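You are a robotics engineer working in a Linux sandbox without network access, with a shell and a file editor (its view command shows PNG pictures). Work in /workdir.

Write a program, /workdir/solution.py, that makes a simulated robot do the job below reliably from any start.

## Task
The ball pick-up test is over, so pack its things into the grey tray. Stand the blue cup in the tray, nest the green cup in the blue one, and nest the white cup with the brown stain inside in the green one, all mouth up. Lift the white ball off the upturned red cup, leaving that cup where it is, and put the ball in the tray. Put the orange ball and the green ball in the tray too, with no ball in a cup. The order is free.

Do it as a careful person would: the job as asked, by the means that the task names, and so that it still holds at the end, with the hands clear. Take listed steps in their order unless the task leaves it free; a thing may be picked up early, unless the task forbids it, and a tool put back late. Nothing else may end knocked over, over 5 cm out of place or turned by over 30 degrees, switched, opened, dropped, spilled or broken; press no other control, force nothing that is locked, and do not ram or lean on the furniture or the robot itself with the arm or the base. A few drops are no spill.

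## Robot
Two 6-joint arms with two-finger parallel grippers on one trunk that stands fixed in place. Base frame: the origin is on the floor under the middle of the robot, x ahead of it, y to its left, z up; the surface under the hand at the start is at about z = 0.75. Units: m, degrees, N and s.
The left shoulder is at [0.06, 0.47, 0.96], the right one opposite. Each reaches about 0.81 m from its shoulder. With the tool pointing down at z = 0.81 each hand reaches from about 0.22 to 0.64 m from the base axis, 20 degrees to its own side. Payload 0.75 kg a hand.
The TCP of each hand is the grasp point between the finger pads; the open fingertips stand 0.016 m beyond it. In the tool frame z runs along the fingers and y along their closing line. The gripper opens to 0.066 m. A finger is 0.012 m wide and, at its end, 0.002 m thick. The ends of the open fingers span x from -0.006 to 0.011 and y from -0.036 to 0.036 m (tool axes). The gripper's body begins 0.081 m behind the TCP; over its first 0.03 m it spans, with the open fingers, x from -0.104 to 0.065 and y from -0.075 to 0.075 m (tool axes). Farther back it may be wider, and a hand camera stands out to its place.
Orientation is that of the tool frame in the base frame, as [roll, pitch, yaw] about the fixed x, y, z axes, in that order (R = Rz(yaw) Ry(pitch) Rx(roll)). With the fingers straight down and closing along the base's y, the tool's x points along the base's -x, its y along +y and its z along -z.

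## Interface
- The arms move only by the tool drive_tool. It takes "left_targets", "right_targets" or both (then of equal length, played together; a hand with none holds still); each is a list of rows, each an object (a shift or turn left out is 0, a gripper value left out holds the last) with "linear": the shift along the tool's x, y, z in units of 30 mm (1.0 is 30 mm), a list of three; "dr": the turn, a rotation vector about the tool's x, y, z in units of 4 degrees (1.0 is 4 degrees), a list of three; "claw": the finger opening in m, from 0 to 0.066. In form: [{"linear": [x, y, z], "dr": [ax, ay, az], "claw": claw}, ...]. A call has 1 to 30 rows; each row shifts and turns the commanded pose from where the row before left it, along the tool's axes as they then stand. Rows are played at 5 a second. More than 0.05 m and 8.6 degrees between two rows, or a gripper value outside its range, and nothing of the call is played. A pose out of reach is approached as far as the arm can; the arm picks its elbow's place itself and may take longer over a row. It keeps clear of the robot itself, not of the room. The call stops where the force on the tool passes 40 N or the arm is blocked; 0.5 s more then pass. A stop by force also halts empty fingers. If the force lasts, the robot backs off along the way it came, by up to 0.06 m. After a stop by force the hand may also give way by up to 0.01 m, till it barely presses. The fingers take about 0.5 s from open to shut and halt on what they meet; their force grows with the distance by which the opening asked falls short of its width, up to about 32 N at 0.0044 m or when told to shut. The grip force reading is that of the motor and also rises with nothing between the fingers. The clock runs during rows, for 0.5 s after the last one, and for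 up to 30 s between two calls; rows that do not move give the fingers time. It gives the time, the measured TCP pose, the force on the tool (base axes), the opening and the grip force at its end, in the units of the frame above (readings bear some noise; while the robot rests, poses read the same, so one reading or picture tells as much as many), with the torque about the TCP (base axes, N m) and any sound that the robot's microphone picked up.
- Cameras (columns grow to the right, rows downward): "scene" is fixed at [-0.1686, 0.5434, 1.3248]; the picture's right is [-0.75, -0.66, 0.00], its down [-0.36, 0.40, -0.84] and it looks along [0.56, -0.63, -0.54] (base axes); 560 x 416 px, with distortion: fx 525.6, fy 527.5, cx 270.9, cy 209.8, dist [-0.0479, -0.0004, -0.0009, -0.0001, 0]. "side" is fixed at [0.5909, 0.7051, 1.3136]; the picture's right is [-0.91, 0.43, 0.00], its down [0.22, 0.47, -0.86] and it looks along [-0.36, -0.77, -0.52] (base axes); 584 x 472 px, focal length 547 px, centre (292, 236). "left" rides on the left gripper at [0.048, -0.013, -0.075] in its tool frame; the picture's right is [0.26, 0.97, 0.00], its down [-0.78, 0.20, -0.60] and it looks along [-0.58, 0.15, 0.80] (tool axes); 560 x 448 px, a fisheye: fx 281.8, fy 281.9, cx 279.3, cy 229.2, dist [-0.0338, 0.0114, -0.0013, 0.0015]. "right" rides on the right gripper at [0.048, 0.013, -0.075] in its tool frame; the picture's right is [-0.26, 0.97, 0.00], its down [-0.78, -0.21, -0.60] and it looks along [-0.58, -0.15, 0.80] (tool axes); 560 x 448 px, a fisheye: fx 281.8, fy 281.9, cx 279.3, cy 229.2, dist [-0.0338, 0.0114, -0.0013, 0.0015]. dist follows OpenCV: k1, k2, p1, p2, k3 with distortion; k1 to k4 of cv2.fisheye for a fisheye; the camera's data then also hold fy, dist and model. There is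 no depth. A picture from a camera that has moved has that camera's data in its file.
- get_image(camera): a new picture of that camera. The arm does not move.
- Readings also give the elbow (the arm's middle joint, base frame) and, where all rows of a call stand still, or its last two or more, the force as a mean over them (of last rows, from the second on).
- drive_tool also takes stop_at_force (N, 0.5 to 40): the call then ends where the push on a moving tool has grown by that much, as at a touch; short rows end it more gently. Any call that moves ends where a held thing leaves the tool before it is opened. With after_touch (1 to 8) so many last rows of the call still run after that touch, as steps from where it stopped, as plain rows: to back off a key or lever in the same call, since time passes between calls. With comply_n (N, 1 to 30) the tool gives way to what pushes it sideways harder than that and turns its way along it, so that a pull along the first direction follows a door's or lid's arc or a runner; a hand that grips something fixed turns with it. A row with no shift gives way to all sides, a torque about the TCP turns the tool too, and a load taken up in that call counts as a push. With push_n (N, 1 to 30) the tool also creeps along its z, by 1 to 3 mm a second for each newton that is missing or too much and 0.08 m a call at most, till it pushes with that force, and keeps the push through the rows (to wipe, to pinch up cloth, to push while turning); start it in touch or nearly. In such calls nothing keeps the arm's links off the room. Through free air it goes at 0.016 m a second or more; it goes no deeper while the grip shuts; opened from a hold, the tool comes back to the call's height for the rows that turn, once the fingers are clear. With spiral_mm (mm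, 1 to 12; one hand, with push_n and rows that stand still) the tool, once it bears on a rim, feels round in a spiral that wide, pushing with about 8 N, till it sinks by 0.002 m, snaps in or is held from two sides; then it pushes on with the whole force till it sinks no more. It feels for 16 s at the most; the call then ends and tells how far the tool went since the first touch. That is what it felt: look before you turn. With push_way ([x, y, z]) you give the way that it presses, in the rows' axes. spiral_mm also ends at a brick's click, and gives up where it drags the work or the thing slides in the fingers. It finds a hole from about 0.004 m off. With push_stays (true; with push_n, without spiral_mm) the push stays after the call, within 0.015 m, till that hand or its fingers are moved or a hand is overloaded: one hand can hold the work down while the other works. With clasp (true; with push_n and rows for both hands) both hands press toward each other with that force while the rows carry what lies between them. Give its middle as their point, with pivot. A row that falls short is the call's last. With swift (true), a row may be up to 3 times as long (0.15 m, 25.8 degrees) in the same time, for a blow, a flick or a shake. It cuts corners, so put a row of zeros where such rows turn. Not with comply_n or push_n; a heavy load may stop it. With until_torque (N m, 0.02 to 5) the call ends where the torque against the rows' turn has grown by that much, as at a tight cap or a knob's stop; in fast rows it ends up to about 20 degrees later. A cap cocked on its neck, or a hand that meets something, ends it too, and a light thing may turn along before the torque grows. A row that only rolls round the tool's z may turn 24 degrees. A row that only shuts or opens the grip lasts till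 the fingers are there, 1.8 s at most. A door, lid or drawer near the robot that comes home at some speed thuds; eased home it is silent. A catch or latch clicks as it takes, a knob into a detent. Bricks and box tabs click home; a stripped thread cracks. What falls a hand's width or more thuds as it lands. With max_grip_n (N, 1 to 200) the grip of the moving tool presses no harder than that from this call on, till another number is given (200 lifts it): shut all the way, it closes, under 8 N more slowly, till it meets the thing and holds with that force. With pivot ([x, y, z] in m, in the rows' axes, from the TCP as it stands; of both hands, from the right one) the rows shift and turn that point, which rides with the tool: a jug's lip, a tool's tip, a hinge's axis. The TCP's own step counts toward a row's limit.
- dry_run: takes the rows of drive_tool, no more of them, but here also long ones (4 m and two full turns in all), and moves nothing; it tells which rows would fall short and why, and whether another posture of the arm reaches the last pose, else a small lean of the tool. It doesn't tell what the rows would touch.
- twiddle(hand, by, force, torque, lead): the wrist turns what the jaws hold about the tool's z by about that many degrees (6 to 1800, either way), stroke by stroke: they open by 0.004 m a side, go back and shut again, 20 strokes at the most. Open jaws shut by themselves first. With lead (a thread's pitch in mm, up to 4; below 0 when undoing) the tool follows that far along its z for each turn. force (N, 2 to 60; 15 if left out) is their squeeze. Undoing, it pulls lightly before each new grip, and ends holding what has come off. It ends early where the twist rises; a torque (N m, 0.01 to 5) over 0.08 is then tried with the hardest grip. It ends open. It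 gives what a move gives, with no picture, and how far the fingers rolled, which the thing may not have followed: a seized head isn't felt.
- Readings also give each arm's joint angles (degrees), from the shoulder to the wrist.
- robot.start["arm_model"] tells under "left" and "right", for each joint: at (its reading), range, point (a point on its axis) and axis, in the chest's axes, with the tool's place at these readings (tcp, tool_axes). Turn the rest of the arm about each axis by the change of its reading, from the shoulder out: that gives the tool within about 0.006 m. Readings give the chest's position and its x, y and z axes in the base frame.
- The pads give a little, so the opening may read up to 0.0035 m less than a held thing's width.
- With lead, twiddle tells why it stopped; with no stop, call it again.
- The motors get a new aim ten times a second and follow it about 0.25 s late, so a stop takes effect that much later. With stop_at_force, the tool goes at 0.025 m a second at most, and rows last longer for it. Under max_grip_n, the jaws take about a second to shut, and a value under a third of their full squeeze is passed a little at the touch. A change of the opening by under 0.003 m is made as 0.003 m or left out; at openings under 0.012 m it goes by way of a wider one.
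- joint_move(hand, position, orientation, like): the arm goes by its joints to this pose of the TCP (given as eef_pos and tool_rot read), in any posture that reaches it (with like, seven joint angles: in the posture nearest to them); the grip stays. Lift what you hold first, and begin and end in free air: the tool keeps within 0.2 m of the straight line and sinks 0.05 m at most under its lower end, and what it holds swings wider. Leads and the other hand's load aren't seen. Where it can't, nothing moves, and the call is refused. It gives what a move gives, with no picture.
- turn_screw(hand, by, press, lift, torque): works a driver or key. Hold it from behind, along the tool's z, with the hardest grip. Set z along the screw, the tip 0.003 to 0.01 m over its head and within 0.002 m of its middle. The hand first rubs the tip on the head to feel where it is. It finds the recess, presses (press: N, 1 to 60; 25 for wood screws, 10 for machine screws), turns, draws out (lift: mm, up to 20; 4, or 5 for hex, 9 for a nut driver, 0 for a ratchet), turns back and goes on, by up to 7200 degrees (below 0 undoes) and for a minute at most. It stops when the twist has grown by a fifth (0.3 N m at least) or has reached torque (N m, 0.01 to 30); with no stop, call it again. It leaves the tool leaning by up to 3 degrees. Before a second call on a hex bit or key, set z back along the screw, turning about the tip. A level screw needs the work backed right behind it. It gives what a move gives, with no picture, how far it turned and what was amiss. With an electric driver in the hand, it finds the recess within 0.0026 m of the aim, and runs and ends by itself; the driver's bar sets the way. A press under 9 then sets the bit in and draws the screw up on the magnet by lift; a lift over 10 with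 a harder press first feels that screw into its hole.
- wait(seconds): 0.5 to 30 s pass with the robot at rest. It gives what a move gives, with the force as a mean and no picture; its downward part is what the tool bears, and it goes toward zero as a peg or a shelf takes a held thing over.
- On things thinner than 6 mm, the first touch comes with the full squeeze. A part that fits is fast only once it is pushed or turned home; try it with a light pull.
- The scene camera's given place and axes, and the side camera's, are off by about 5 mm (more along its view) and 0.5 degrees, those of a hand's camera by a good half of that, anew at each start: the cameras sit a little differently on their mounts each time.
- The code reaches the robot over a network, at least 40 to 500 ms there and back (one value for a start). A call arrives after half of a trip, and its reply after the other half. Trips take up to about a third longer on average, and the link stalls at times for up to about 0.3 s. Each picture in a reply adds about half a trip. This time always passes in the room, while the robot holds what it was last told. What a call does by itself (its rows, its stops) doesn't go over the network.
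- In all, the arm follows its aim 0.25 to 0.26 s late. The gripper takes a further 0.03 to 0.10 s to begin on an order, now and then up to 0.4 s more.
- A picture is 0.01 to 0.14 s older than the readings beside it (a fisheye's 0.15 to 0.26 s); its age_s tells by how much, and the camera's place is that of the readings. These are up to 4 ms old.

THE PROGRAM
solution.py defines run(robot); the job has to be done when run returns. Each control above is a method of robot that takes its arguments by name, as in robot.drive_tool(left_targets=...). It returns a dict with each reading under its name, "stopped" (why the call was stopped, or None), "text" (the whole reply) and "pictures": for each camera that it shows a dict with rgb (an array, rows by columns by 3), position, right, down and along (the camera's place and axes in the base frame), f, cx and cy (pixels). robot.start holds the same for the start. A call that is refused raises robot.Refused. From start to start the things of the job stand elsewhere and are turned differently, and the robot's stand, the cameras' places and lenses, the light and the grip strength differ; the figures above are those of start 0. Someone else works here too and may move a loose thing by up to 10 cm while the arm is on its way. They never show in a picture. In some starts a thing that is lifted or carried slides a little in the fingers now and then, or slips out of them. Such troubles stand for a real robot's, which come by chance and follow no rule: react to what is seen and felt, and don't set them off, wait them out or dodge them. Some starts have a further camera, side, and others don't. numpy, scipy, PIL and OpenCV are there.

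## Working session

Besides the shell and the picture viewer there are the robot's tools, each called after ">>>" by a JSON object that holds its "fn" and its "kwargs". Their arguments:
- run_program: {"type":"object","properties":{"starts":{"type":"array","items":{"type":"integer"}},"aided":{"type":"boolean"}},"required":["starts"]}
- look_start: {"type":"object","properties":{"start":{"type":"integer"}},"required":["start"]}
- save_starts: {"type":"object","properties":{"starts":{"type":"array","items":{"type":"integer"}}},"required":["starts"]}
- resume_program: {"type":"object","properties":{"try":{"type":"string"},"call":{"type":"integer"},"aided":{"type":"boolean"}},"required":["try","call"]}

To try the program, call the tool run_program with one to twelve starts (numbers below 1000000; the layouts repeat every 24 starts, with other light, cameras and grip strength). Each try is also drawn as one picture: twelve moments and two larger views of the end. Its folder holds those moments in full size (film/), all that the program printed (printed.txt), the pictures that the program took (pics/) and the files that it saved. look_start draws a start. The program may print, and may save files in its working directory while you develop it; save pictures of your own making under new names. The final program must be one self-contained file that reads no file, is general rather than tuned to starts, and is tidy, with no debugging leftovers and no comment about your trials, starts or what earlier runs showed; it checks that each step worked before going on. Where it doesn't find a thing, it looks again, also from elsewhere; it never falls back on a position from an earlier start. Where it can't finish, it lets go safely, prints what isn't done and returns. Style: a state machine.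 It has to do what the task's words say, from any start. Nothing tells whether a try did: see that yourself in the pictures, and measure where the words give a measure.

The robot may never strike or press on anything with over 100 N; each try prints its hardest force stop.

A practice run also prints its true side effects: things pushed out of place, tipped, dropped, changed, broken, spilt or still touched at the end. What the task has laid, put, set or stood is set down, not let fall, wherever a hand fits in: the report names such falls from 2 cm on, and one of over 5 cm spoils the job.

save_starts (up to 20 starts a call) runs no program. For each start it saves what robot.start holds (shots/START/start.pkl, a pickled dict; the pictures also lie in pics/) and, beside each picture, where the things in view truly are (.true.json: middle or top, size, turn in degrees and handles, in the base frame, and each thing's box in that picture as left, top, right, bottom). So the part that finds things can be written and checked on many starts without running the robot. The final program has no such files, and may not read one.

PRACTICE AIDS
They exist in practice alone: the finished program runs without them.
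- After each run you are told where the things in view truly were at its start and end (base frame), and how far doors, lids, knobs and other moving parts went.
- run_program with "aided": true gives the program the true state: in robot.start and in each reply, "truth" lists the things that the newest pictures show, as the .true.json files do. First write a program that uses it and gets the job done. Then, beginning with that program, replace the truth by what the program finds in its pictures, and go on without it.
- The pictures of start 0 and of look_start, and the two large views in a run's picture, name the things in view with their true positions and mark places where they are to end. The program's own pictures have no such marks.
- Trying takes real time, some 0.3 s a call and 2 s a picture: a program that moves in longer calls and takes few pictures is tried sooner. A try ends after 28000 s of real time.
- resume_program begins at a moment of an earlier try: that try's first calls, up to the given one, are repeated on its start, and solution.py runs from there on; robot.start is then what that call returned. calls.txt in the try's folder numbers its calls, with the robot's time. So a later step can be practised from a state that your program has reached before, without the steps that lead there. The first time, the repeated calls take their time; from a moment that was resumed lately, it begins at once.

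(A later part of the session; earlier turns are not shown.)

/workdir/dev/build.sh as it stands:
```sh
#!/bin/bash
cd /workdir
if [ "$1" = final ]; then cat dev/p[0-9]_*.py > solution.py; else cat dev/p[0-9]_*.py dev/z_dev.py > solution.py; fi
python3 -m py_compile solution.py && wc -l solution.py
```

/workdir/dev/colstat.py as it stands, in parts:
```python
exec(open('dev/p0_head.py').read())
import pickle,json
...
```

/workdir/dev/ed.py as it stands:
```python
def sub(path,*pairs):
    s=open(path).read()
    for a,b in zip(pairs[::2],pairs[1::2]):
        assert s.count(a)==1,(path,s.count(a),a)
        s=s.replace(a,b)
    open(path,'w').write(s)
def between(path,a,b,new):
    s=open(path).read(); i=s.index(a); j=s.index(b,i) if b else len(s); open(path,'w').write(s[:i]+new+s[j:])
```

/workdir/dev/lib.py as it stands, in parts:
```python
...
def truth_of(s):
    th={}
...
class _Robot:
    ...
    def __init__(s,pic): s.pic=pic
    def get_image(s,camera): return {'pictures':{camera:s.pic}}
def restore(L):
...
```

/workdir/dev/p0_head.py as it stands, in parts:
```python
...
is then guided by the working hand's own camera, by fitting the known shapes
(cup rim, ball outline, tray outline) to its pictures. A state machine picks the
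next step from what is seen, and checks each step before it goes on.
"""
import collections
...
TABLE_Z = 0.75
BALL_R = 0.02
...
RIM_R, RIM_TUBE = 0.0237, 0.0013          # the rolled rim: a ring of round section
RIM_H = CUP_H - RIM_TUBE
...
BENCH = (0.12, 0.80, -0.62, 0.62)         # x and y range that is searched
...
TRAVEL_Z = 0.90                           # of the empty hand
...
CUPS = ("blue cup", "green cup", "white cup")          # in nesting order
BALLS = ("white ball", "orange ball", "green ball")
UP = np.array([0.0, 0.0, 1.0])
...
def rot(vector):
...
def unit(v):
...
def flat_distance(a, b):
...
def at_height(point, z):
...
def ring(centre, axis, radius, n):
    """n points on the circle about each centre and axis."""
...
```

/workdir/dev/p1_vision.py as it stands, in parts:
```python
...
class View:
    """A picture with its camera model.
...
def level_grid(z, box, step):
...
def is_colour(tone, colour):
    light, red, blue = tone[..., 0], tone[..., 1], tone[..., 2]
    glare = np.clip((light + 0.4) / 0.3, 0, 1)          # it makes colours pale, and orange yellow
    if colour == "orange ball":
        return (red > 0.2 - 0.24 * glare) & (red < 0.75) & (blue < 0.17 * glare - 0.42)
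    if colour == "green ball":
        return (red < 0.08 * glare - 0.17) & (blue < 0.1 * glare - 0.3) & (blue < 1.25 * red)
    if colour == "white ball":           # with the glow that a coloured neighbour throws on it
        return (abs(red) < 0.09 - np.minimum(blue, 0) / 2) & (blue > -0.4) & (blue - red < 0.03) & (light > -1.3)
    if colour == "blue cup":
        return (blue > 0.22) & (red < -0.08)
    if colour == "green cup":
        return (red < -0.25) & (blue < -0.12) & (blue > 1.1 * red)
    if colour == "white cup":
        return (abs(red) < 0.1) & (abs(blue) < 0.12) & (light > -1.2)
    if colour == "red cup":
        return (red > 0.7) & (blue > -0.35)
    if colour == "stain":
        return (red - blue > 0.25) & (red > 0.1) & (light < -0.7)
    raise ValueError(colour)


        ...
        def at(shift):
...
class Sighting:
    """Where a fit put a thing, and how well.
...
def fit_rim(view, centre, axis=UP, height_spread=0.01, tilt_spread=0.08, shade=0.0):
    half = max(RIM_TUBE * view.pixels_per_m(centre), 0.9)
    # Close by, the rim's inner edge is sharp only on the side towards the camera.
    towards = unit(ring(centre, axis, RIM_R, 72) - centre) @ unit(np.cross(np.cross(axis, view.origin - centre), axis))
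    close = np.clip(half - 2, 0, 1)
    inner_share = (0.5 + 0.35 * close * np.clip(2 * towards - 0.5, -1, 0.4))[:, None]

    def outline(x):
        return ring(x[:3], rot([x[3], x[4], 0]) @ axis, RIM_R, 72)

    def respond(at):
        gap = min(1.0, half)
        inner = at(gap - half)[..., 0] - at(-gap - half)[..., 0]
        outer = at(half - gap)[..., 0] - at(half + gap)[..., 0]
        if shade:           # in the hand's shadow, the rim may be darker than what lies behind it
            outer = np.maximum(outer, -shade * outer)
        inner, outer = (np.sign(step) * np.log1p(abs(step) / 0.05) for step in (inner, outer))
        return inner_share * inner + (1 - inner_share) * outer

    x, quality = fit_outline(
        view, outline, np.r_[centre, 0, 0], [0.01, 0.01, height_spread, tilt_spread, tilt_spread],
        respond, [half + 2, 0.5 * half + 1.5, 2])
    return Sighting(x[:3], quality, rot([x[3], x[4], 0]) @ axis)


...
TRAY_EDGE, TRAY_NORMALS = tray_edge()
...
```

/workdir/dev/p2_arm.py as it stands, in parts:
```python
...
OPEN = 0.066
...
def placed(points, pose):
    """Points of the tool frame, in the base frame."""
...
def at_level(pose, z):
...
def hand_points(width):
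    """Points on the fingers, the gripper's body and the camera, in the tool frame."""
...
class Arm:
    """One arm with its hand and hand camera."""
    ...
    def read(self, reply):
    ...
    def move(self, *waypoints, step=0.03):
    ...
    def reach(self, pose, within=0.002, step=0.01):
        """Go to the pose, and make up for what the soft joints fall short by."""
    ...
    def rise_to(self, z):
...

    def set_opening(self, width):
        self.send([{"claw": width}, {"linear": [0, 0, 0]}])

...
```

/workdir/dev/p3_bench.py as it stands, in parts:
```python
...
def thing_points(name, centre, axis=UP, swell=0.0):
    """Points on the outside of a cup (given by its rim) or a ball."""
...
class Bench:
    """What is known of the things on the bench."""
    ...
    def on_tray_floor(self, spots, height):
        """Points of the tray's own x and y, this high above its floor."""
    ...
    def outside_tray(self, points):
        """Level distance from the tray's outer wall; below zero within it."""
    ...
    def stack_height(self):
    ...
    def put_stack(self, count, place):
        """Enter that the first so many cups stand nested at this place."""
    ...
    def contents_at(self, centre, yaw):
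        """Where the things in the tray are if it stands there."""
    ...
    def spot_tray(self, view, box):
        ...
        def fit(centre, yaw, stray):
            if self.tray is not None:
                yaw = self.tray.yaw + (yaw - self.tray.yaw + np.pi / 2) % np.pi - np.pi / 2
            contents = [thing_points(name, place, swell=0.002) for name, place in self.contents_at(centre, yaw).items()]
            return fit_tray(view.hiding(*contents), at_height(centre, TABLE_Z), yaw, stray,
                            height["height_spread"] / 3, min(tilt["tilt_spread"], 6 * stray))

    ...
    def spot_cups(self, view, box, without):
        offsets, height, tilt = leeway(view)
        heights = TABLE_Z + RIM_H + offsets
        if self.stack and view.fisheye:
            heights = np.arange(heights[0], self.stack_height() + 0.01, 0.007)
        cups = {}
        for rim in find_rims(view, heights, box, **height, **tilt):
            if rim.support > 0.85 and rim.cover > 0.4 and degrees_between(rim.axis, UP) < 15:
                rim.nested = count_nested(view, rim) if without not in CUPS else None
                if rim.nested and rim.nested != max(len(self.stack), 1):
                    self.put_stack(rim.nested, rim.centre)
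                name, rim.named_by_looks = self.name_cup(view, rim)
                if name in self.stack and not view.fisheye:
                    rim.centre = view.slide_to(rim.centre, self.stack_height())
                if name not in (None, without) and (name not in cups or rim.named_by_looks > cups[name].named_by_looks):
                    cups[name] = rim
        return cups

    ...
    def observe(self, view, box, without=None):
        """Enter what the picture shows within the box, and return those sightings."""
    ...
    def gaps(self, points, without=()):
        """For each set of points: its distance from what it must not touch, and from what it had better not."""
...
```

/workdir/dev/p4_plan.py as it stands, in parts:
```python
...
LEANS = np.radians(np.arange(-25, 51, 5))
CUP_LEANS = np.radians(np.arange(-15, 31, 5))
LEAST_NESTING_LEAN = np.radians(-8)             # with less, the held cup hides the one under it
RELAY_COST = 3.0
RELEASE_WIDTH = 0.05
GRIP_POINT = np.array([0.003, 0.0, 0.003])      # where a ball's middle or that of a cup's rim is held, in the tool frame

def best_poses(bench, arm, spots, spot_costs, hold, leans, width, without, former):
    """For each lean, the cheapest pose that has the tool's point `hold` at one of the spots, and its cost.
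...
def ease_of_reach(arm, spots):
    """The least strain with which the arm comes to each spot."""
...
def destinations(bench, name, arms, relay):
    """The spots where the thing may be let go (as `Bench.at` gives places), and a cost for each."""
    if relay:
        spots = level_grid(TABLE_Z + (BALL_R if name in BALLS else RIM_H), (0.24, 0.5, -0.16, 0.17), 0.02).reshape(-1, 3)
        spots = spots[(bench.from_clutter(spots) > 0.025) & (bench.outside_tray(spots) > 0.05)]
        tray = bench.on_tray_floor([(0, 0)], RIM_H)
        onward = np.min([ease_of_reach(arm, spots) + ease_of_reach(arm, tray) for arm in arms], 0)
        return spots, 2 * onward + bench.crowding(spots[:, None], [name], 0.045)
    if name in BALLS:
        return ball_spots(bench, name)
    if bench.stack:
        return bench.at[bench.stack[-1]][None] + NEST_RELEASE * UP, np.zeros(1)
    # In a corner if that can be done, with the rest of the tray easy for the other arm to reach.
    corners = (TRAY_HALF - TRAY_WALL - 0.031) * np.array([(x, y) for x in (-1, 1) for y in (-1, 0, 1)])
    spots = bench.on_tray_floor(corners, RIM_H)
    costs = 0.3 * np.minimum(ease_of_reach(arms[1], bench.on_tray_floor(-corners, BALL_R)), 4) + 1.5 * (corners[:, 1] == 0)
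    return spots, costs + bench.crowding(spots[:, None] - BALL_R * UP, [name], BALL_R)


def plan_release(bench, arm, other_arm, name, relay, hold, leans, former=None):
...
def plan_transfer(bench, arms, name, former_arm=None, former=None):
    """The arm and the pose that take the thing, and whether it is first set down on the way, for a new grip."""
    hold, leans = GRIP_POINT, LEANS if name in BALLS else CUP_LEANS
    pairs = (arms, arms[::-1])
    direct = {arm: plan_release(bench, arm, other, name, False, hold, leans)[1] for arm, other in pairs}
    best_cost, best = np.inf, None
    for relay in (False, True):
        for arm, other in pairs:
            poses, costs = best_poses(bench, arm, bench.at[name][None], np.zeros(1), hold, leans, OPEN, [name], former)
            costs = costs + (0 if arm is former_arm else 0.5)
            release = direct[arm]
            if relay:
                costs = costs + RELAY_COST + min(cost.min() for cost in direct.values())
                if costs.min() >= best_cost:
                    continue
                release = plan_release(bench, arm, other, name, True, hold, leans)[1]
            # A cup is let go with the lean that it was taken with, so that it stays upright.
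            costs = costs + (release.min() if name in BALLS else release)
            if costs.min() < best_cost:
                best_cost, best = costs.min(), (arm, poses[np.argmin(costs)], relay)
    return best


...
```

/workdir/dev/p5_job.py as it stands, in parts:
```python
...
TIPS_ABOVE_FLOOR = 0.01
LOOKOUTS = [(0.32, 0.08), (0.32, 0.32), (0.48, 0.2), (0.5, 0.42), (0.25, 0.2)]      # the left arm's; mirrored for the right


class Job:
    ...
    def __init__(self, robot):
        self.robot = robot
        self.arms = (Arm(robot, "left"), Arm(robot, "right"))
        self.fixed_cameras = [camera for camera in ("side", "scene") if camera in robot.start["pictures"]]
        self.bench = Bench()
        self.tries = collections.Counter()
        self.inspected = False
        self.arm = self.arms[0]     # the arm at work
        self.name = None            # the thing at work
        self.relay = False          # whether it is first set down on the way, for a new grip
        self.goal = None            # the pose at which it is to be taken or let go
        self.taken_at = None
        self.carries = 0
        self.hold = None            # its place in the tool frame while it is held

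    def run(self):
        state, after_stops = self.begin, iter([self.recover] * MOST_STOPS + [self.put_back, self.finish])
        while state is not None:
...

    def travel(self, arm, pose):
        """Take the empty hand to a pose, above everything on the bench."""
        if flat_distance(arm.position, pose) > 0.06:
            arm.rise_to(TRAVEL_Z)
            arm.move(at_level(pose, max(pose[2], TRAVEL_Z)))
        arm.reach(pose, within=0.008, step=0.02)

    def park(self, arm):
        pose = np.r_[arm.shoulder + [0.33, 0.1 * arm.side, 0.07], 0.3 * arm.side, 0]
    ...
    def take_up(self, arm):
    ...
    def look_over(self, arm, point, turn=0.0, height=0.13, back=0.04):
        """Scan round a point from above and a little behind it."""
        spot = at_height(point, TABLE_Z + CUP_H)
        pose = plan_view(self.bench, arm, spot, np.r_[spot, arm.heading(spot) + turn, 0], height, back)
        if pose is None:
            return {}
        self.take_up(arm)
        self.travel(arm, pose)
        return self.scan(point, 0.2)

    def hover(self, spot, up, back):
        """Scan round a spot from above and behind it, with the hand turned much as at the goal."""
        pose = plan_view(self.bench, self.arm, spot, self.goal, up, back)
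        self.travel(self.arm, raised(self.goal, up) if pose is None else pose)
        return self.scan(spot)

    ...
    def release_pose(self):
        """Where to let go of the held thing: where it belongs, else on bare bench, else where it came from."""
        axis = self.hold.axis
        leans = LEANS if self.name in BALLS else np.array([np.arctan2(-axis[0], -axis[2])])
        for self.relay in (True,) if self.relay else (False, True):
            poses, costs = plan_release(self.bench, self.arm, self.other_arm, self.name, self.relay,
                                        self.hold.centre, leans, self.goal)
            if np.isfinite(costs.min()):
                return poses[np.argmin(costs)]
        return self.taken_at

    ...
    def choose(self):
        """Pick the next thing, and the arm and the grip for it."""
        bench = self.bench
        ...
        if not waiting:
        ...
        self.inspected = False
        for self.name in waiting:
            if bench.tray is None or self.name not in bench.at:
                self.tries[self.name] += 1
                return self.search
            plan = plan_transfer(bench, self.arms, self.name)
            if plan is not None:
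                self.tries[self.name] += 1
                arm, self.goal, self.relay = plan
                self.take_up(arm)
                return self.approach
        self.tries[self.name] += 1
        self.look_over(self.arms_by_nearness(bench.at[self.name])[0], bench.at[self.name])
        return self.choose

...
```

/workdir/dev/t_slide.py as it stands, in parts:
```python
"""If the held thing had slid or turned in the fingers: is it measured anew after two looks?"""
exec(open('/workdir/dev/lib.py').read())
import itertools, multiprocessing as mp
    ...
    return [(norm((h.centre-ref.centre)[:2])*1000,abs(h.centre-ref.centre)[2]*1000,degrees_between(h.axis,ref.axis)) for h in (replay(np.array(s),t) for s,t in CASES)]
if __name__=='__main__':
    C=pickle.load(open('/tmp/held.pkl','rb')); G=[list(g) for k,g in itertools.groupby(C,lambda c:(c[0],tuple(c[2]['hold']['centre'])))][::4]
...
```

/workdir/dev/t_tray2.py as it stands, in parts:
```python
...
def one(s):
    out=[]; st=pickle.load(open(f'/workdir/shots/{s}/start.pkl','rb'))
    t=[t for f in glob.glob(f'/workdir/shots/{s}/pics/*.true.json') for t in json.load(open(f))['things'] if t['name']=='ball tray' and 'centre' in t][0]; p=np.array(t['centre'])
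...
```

```bash
cd /workdir && export OMP_NUM_THREADS=1 && cat > dev/t_synth.py <<'E'
"""The planner on random layouts drawn from the ranges of the real ones."""
exec(open('/workdir/dev/lib.py').read())
import multiprocessing as mp
class R: pass
RANGE={'blue cup':(.29,.44,.03,.26),'green cup':(.24,.43,.13,.37),'white cup':(.18,.40,-.05,.22),'orange ball':(.38,.69,-.38,-.10),'green ball':(.28,.44,-.44,-.21),'tray':(.30,.47,-.19,0)}
def one(job):
    s,seed=job; rng=np.random.default_rng(seed)
    r=R(); r.start=pickle.load(open(f'/workdir/shots/{s}/start.pkl','rb')); b0=Bench()
    for c in ('side','scene'): b0.observe(View(r.start['pictures'][c]),BENCH)
    w=[t for t in truth_of(s) if 'tennis' in t['name'] and t['centre'][2]>.8][0]['centre']; o=np.array([w[0]-.587,w[1]+.03]); out=[]
    b0.cluttered[b0.outside_tray(b0.cells)<.04]=False
    for n,p in b0.at.items():
        if n not in ('white ball','red cup'): b0.cluttered[flat_distance(b0.cells,p)<.06]=False
    for rep in range(6):
        b=copy.deepcopy(b0); arms=[Arm(r,'left'),Arm(r,'right')]
        while True:
            P={n:np.r_[rng.uniform(*g[:2]),rng.uniform(*g[2:])]+o for n,g in RANGE.items()}
            b.tray=Sighting(np.r_[P.pop('tray'),TABLE_Z],yaw=rng.uniform(0,np.pi))
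            b.at={n:np.r_[p,TABLE_Z+(BALL_R if n in BALLS else RIM_H)] for n,p in P.items()}; A=np.array(list(b.at.values()))
            E=b.tray.centre+TRAY_EDGE@rot(b.tray.yaw*UP).T
            D=flat_distance(A[:,None],A)+np.eye(5)
            if D.min()>.08 and b.outside_tray(A).min()>.045 and A[:,0].min()>.2 and A[:,0].max()<.66 and E[:,0].min()>.19 and (E[:,0]-o[0]).max()<.515: break
        b.at['white ball']=np.array(w); b.at['red cup']=np.array(w)-BALL_R*UP
        layout={n:p[:2].round(3).tolist() for n,p in b.at.items()}; layout['tray']=np.r_[b.tray.centre[:2],b.tray.yaw].round(3).tolist()
        todo=list(CUPS+BALLS); seq=[]; gap=1; bad=False
        for _ in range(14):
            if not todo: break
            for n in [n for n in todo if n in CUPS][:1]+[n for n in todo if n in BALLS]:
                p=plan_transfer(b,arms,n)
                if p is not None: break
            if p is None: seq.append('NOPLAN '+','.join(todo)); break
            arm,pose,relay=p; other=arms[arm is arms[0]]
            gap=min(gap,b.gaps(placed(hand_points(OPEN),pose),[n])[0].min()); del b.at[n]
            g,c=plan_release(b,arm,other,n,relay,GRIP_POINT,LEANS if n in BALLS else pose[4:5]); g=g[np.argmin(c)]
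            gap=min(gap,b.gaps(placed(hand_points(RELEASE_WIDTH if n in BALLS else OPEN),g),[n]+(b.stack if n in CUPS else []))[0].min())
            spot=placed(GRIP_POINT[None],g)[0]; b.at[n]=spot; seq.append(n[0]+n.split()[1][0]+'/'+arm.hand[0]+'*'*relay)
            if not relay:
                todo.remove(n)
                if n in CUPS: b.put_stack(len(b.stack)+1,spot); b.at[n]=at_height(spot,b.stack_height())
        out.append((s,bool(todo),len(seq),gap,' '.join(seq),layout))
    return out
if __name__=='__main__':
    with mp.Pool(2) as p: Z=sum(p.map(one,[(s,s+int(sys.argv[1])) for s in range(24)],1),[])
    pickle.dump(Z,open('/tmp/synth.pkl','wb'))
    print(len(Z),'failed',sum(z[1] for z in Z),'transfers',collections.Counter(z[2] for z in Z),'least gap p0/5/25',np.percentile([z[3]*1000 for z in Z],[0,5,25]))
    for z in Z:
        if z[1] or z[3]<.003: print(z[0],'%.1f'%(z[3]*1000),z[4],z[5])
E
time python3 dev/t_synth.py 0
```

```text
multiprocessing.pool.RemoteTraceback: 
"""
Traceback (most recent call last):
  File "/workdir/dev/t_synth.py", line 11, in one
    b0.cluttered[b0.outside_tray(b0.cells)<.04]=False
                 ~~~~~~~~~~~~~~~^^^^^^^^^^
  File "<string>", line 851, in outside_tray
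  File "<string>", line 842, in in_tray_frame
AttributeError: 'NoneType' object has no attribute 'centre'
"""

The above exception was the direct cause of the following exception:

Traceback (most recent call last):
  File "/workdir/dev/t_synth.py", line 43, in <module>
    with mp.Pool(2) as p: Z=sum(p.map(one,[(s,s+int(sys.argv[1])) for s in range(24)],1),[])
                                ~~~~~^^^^^^^^^^^^^^^^^^^^^^^^^^^^^^^^^^^^^^^^^^^^^^^^^^^
AttributeError: 'NoneType' object has no attribute 'centre'

real	8m10.276s
user	14m9.298s
sys	1m1.627s
```

```bash
cd /workdir && export OMP_NUM_THREADS=1 && python3 - <<'E'
exec(open('dev/ed.py').read())
sub('dev/t_synth.py',"    b0.cluttered[b0.outside_tray","    t=[t for t in truth_of(s) if t['name']=='ball tray'][0]; b0.tray=Sighting(np.array(t['centre']),yaw=np.radians(t['yaw']))\n    b0.cluttered[b0.outside_tray")
E
time python3 dev/t_synth.py 0
```

```text
144 failed 3 transfers Counter({6: 106, 7: 27, 8: 11}) least gap p0/5/25 [1.   1.31 3.9 ]
0 1.5 bc/l gc/l wc/l wb/l ob/r gb/r {'blue cup': [0.377, 0.249], 'green cup': [0.338, 0.443], 'white cup': [0.261, 0.277], 'orange ball': [0.537, -0.256], 'green ball': [0.352, -0.273], 'white ball': [0.587, 0.07], 'red cup': [0.587, 0.07], 'tray': [0.39, 0.072, 0.564]}
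2 1.2 bc/l gc/l wc/l wb/l ob/r gb/r {'blue cup': [0.298, 0.355], 'green cup': [0.357, 0.251], 'white cup': [0.236, 0.218], 'orange ball': [0.5, -0.155], 'green ball': [0.409, -0.15], 'white ball': [0.587, 0.07], 'red cup': [0.587, 0.07], 'tray': [0.393, 0.061, 1.276]}
2 1.0 bc/l gc/l wc/l wb/l ob/r gb/r {'blue cup': [0.307, 0.175], 'green cup': [0.252, 0.429], 'white cup': [0.392, 0.054], 'orange ball': [0.625, -0.076], 'green ball': [0.425, -0.278], 'white ball': [0.587, 0.07], 'red cup': [0.587, 0.07], 'tray': [0.422, -0.045, 0.239]}
2 7.5 bc/l gc/l wc/l wb/l gb/r NOPLAN orange ball {'blue cup': [0.373, 0.275], 'green cup': [0.333, 0.459], 'white cup': [0.351, 0.085], 'orange ball': [0.632, -0.023], 'green ball': [0.411, -0.261], 'white ball': [0.587, 0.07], 'red cup': [0.587, 0.07], 'tray': [0.363, -0.044, 0.175]}
3 1.7 bc/l gc/l wc/l wb/l ob/r gb/r {'blue cup': [0.303, 0.184], 'green cup': [0.392, 0.37], 'white cup': [0.201, 0.167], 'orange ball': [0.529, -0.235], 'green ball': [0.398, -0.314], 'white ball': [0.587, 0.07], 'red cup': [0.587, 0.07], 'tray': [0.367, 0.008, 1.353]}
3 2.0 bc/l gc/l wc/l wb/l ob/r gb/r {'blue cup': [0.345, 0.266], 'green cup': [0.367, 0.391], 'white cup': [0.295, 0.2], 'orange ball': [0.441, -0.141], 'green ball': [0.3, -0.229], 'white ball': [0.587, 0.07], 'red cup': [0.587, 0.07], 'tray': [0.391, 0.057, 1.237]}
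3 1.2 bc/l gc/l wc/l wb/l ob/r gb/r {'blue cup': [0.32, 0.344], 'green cup': [0.286, 0.265], 'white cup': [0.242, 0.142], 'orange ball': [0.45, -0.13], 'green ball': [0.43, -0.311], 'white ball': [0.587, 0.07], 'red cup': [0.587, 0.07], 'tray': [0.371, 0.037, 2.779]}
5 1.4 bc/l gc/l wc/l wb/l ob/r gb/r {'blue cup': [0.312, 0.185], 'green cup': [0.317, 0.386], 'white cup': [0.204, 0.214], 'orange ball': [0.454, -0.164], 'green ball': [0.348, -0.275], 'white ball': [0.537, 0.02], 'red cup': [0.537, 0.02], 'tray': [0.367, -0.008, 0.018]}
6 1.4 bc/r gc/l* gc/r wc/r wb/r ob/r gb/r {'blue cup': [0.355, 0.042], 'green cup': [0.23, 0.219], 'white cup': [0.27, 0.028], 'orange ball': [0.59, -0.154], 'green ball': [0.297, -0.382], 'white ball': [0.537, -0.03], 'red cup': [0.537, -0.03], 'tray': [0.29, -0.147, 1.564]}
7 1.3 bc/l gc/l wc/l wb/l ob/r gb/r {'blue cup': [0.351, 0.258], 'green cup': [0.315, 0.409], 'white cup': [0.264, 0.176], 'orange ball': [0.614, -0.139], 'green ball': [0.334, -0.15], 'white ball': [0.587, 0.07], 'red cup': [0.587, 0.07], 'tray': [0.365, 0.07, 2.467]}
11 1.2 bc/l gc/l wc/l wb/l ob/r gb/r {'blue cup': [0.326, 0.273], 'green cup': [0.308, 0.406], 'white cup': [0.244, 0.266], 'orange ball': [0.509, -0.125], 'green ball': [0.388, -0.221], 'white ball': [0.587, 0.07], 'red cup': [0.587, 0.07], 'tray': [0.344, 0.096, 0.302]}
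14 1.1 bc/l gc/l wc/l wb/l ob/r gb/r {'blue cup': [0.407, 0.205], 'green cup': [0.267, 0.364], 'white cup': [0.214, 0.162], 'orange ball': [0.608, -0.142], 'green ball': [0.399, -0.134], 'white ball': [0.587, 0.07], 'red cup': [0.587, 0.07], 'tray': [0.397, 0.09, 0.171]}
14 7.5 bc/l gc/l wc/l wb/l gb/r NOPLAN orange ball {'blue cup': [0.387, 0.25], 'green cup': [0.32, 0.44], 'white cup': [0.226, 0.276], 'orange ball': [0.652, -0.001], 'green ball': [0.42, -0.216], 'white ball': [0.587, 0.07], 'red cup': [0.587, 0.07], 'tray': [0.386, 0.052, 0.777]}
16 1.5 bc/l gc/l wc/l wb/l ob/r gb/r {'blue cup': [0.372, 0.294], 'green cup': [0.323, 0.431], 'white cup': [0.315, 0.223], 'orange ball': [0.611, -0.045], 'green ball': [0.247, -0.116], 'white ball': [0.537, 0.07], 'red cup': [0.537, 0.07], 'tray': [0.351, 0.038, 2.517]}
16 1.9 bc/l gc/l wc/l wb/l ob/r gb/r {'blue cup': [0.376, 0.335], 'green cup': [0.363, 0.444], 'white cup': [0.229, 0.158], 'orange ball': [0.569, -0.235], 'green ball': [0.232, -0.183], 'white ball': [0.537, 0.07], 'red cup': [0.537, 0.07], 'tray': [0.329, 0.099, 1.432]}
17 1.0 bc/l gc/l wc/l wb/l ob/r gb/r {'blue cup': [0.466, 0.26], 'green cup': [0.394, 0.401], 'white cup': [0.235, 0.162], 'orange ball': [0.456, -0.16], 'green ball': [0.331, -0.223], 'white ball': [0.637, 0.12], 'red cup': [0.637, 0.12], 'tray': [0.414, 0.083, 2.651]}
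17 1.2 bc/l gc/l wc/l wb/l ob/r gb/r {'blue cup': [0.417, 0.183], 'green cup': [0.346, 0.366], 'white cup': [0.232, 0.252], 'orange ball': [0.6, -0.205], 'green ball': [0.37, -0.082], 'white ball': [0.637, 0.12], 'red cup': [0.637, 0.12], 'tray': [0.425, 0.009, 2.71]}
17 7.6 bc/l gc/l wc/l wb/l gb/r NOPLAN orange ball {'blue cup': [0.407, 0.242], 'green cup': [0.359, 0.463], 'white cup': [0.305, 0.332], 'orange ball': [0.648, -0.019], 'green ball': [0.394, -0.25], 'white ball': [0.637, 0.12], 'red cup': [0.637, 0.12], 'tray': [0.352, 0.037, 1.463]}
real	8m36.084s
user	14m40.186s
sys	1m32.708s
```

```bash
cd /workdir && dev/build.sh final && awk 'length>118{print FILENAME":"FNR": "length}' dev/p[0-9]_*.py; python3 -m pyflakes solution.py 2>&1 | head; python3 - <<'E'
import ast,collections,re
src=open('solution.py').read(); t=ast.parse(src)
cnt=collections.Counter(re.findall(r'[A-Za-z_]\w*',src))
defs=[n.name for n in ast.walk(t) if isinstance(n,(ast.FunctionDef,ast.ClassDef))]+[n.id for n in ast.walk(t) if isinstance(n,ast.Name) and isinstance(n.ctx,ast.Store)]+[n.attr for n in ast.walk(t) if isinstance(n,ast.Attribute) and isinstance(n.ctx,ast.Store)]
print('once:',sorted({d for d in defs if cnt[d]<2}))
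for f in ast.walk(t):
    if isinstance(f,ast.FunctionDef):
        st={n.id for n in ast.walk(f) if isinstance(n,ast.Name) and isinstance(n.ctx,ast.Store)}|{a.arg for a in f.args.args}
        ld={n.id for n in ast.walk(f) if isinstance(n,ast.Name) and isinstance(n.ctx,ast.Load)}
        if st-ld-{'_'}: print(f.name,st-ld-{'_'})
E
grep -n "^# ---" -B3 solution.py | grep -v "^--" | head -40
```

```text
1581 solution.py
dev/p1_vision.py:199: 119
dev/p3_bench.py:90: 120
dev/p3_bench.py:143: 120
dev/p3_bench.py:260: 121
dev/p4_plan.py:10: 121
dev/p4_plan.py:75: 121
dev/p4_plan.py:87: 123
dev/p4_plan.py:110: 119
dev/p5_job.py:12: 124
python3.13: No module named pyflakes
once: []
travel {'self'}
40-UP = np.array([0.0, 0.0, 1.0])
41-
42-
43:# ---------------------------------------------------------------- geometry
93-    return point[0] - reach, point[0] + reach, point[1] - reach, point[1] + reach
94-
95-
96:# ------------------------------------------------------------------ vision
586-    return shift, np.mean(found & (abs(error) < 1))
587-
588-
589:# -------------------------------------------------------------------- arms
806-        self.tilt *= min(1.0, np.radians(7) / max(norm(self.tilt), 1e-9))
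807-        view.turn_about(self.position, self.tilt_at(self.position) @ before.T)
808-
809:# --------------------------------------------------------------------- map
1067-        cost = 5 * np.sum(np.maximum(1 - firm / 0.013, 0) ** 2, 0) + 1.5 * np.sum(np.maximum(1 - soft / 0.01, 0) ** 2, 0)
1068-        return np.where(firm.min(0) > 0.001, cost, np.inf)
1069-
1070:# ---------------------------------------------------------------- planning
1213-            best_cost, best = cost, waypoints
1214-    return best
1215-
1216:# ------------------------------------------------------------ state machine
```

```bash
cd /workdir && export OMP_NUM_THREADS=1 && cp -r dev dev_backup_1 && python3 - <<'E'
exec(open('dev/ed.py').read())
sub('dev/p0_head.py','''(cup rim, ball outline, tray outline) to its pictures. A state machine picks the
next step from what is seen, and checks each step before it goes on.
''','''(cup rim, ball outline, tray outline) to its pictures. A state machine (`Job`)
picks the next step from what is seen, and checks each step before it goes on:

    begin -> choose -> approach -> grip -> carry -> set_down -> check -> choose
             choose -> search -> choose         a thing or the tray is not on the map
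             choose -> inspect -> choose        all seems packed
             choose -> finish                   all is seen packed, or nothing is left to try
    a stop, a miss or a slip -> recover -> carry or choose
    too many stops -> put_back -> finish
''')
sub('dev/p1_vision.py','''    towards = unit(ring(centre, axis, RIM_R, 72) - centre) @ unit(np.cross(np.cross(axis, view.origin - centre), axis))
''','''    near_side = unit(np.cross(np.cross(axis, view.origin - centre), axis))
    towards = unit(ring(centre, axis, RIM_R, 72) - centre) @ near_side
''')
sub('dev/p2_arm.py','''    def set_opening(self, width):''','''    def travel(self, pose):
        """Take the empty hand to a pose, above everything on the bench."""
        if flat_distance(self.position, pose) > 0.06:
            self.rise_to(TRAVEL_Z)
            self.move(at_level(pose, max(pose[2], TRAVEL_Z)))
        self.reach(pose, within=0.008, step=0.02)

    def set_opening(self, width):''')
sub('dev/p3_bench.py','\n# --------------------------------------------------------------------- map','\n\n# --------------------------------------------------------------------- map',
'''            contents = [thing_points(name, place, swell=0.002) for name, place in self.contents_at(centre, yaw).items()]
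''','''            contents = [thing_points(name, place, swell=0.002)
                        for name, place in self.contents_at(centre, yaw).items()]
''',
'''                if name not in (None, without) and (name not in cups or rim.named_by_looks > cups[name].named_by_looks):
''','''                is_surer = name not in cups or rim.named_by_looks > cups[name].named_by_looks
                if name not in (None, without) and is_surer:
''',
'''        cost = 5 * np.sum(np.maximum(1 - firm / 0.013, 0) ** 2, 0) + 1.5 * np.sum(np.maximum(1 - soft / 0.01, 0) ** 2, 0)
''','''        cost = 5 * np.sum(np.maximum(1 - firm / 0.013, 0) ** 2, 0)
        cost += 1.5 * np.sum(np.maximum(1 - soft / 0.01, 0) ** 2, 0)
''')
sub('dev/p4_plan.py','\n# ---------------------------------------------------------------- planning','\n\n# ---------------------------------------------------------------- planning',
'''# where a ball's middle or that of a cup's rim is held, in the tool frame''','''# of a ball's or a rim's middle, in the tool frame''',
'''        spots = level_grid(TABLE_Z + (BALL_R if name in BALLS else RIM_H), (0.24, 0.5, -0.16, 0.17), 0.02).reshape(-1, 3)
''','''        spots = level_grid(TABLE_Z + (BALL_R if name in BALLS else RIM_H), RELAY_AREA, 0.02).reshape(-1, 3)
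''',
'''RELAY_COST = 3.0
''','''RELAY_COST = 3.0                                # of setting a thing down on the way, for a new grip
RELAY_AREA = (0.24, 0.5, -0.16, 0.17)           # between the arms
''',
'''    costs = 0.3 * np.minimum(ease_of_reach(arms[1], bench.on_tray_floor(-corners, BALL_R)), 4) + 1.5 * (corners[:, 1] == 0)
''','''    opposite = bench.on_tray_floor(-corners, BALL_R)
    costs = 0.3 * np.minimum(ease_of_reach(arms[1], opposite), 4) + 1.5 * (corners[:, 1] == 0)
''',
'''            poses, costs = best_poses(bench, arm, bench.at[name][None], np.zeros(1), hold, leans, OPEN, [name], former)
''','''            poses, costs = best_poses(bench, arm, place, np.zeros(1), hold, leans, OPEN, [name], former)
''',
'''    hold, leans = GRIP_POINT, LEANS if name in BALLS else CUP_LEANS
''','''    place, hold, leans = bench.at[name][None], GRIP_POINT, LEANS if name in BALLS else CUP_LEANS
''')
sub('dev/p5_job.py','\n# ------------------------------------------------------------ state machine','\n\n# ------------------------------------------------------------ state machine',
'''LOOKOUTS = [(0.32, 0.08), (0.32, 0.32), (0.48, 0.2), (0.5, 0.42), (0.25, 0.2)]      # the left arm's; mirrored for the right
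''','''# The places that the left hand looks over in a search; mirrored for the right.
LOOKOUTS = [(0.32, 0.08), (0.32, 0.32), (0.48, 0.2), (0.5, 0.42), (0.25, 0.2)]
''',
'''    def travel(self, arm, pose):
        """Take the empty hand to a pose, above everything on the bench."""
        if flat_distance(arm.position, pose) > 0.06:
            arm.rise_to(TRAVEL_Z)
            arm.move(at_level(pose, max(pose[2], TRAVEL_Z)))
        arm.reach(pose, within=0.008, step=0.02)

''','',
'self.travel(arm, pose)','arm.travel(pose)',
'self.travel(self.arm, raised','self.arm.travel(raised',
'''        for self.relay in (True,) if self.relay else (False, True):
            poses, costs = plan_release(self.bench, self.arm, self.other_arm, self.name, self.relay,
''','''        for relay in (True,) if self.relay else (False, True):
            self.relay = relay
            poses, costs = plan_release(self.bench, self.arm, self.other_arm, self.name, relay,
''',
'''        for self.name in waiting:
            if bench.tray is None or self.name not in bench.at:
                self.tries[self.name] += 1
                return self.search
            plan = plan_transfer(bench, self.arms, self.name)
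            if plan is not None:
                self.tries[self.name] += 1
                arm, self.goal, self.relay = plan
                self.take_up(arm)
                return self.approach
        self.tries[self.name] += 1
''','''        for name in waiting:
            self.name = name
            if bench.tray is None or name not in bench.at:
                self.tries[name] += 1
                return self.search
            plan = plan_transfer(bench, self.arms, name)
            if plan is not None:
                self.tries[name] += 1
                arm, self.goal, self.relay = plan
                self.take_up(arm)
                return self.approach
        # No grip is open as the map stands, so look more closely.
        self.tries[self.name] += 1
''',
'''        self.taken_at = None
        self.carries = 0
        self.hold = None            # its place in the tool frame while it is held
''','''        self.hold = None            # its place in the tool frame while it is held
        self.taken_at = None        # the pose at which it was taken
        self.carries = 0            # how often it has been brought to its place since
''')
E
dev/build.sh final; awk 'length>118{print FILENAME":"FNR": "length}' dev/p[0-9]_*.py; grep -n -i -E "start|trial|run [0-9]|debug|truth|print" solution.py
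```

```text
1601 solution.py
661:        model, chest = robot.start["arm_model"][hand], np.array(robot.start["chest position"])
668:        self.read(robot.start)
672:        self.view_of(robot.start["pictures"][hand])
1217:    start = arm.pose
1221:    aside = np.r_[np.cross(UP, unit((goal - start)[:3] * [1, 1, 0])), 0, 0]
1226:                (start, (start + goal) / 2 + detour * aside, goal), np.linspace(start[2], z, 3))]
1259:        self.fixed_cameras = [camera for camera in ("side", "scene") if camera in robot.start["pictures"]]
1282:        print("Not packed: " + ", ".join(undone) if undone else "Everything is packed.")
1393:            self.bench.observe(View(self.robot.start["pictures"][camera]), BENCH)
```

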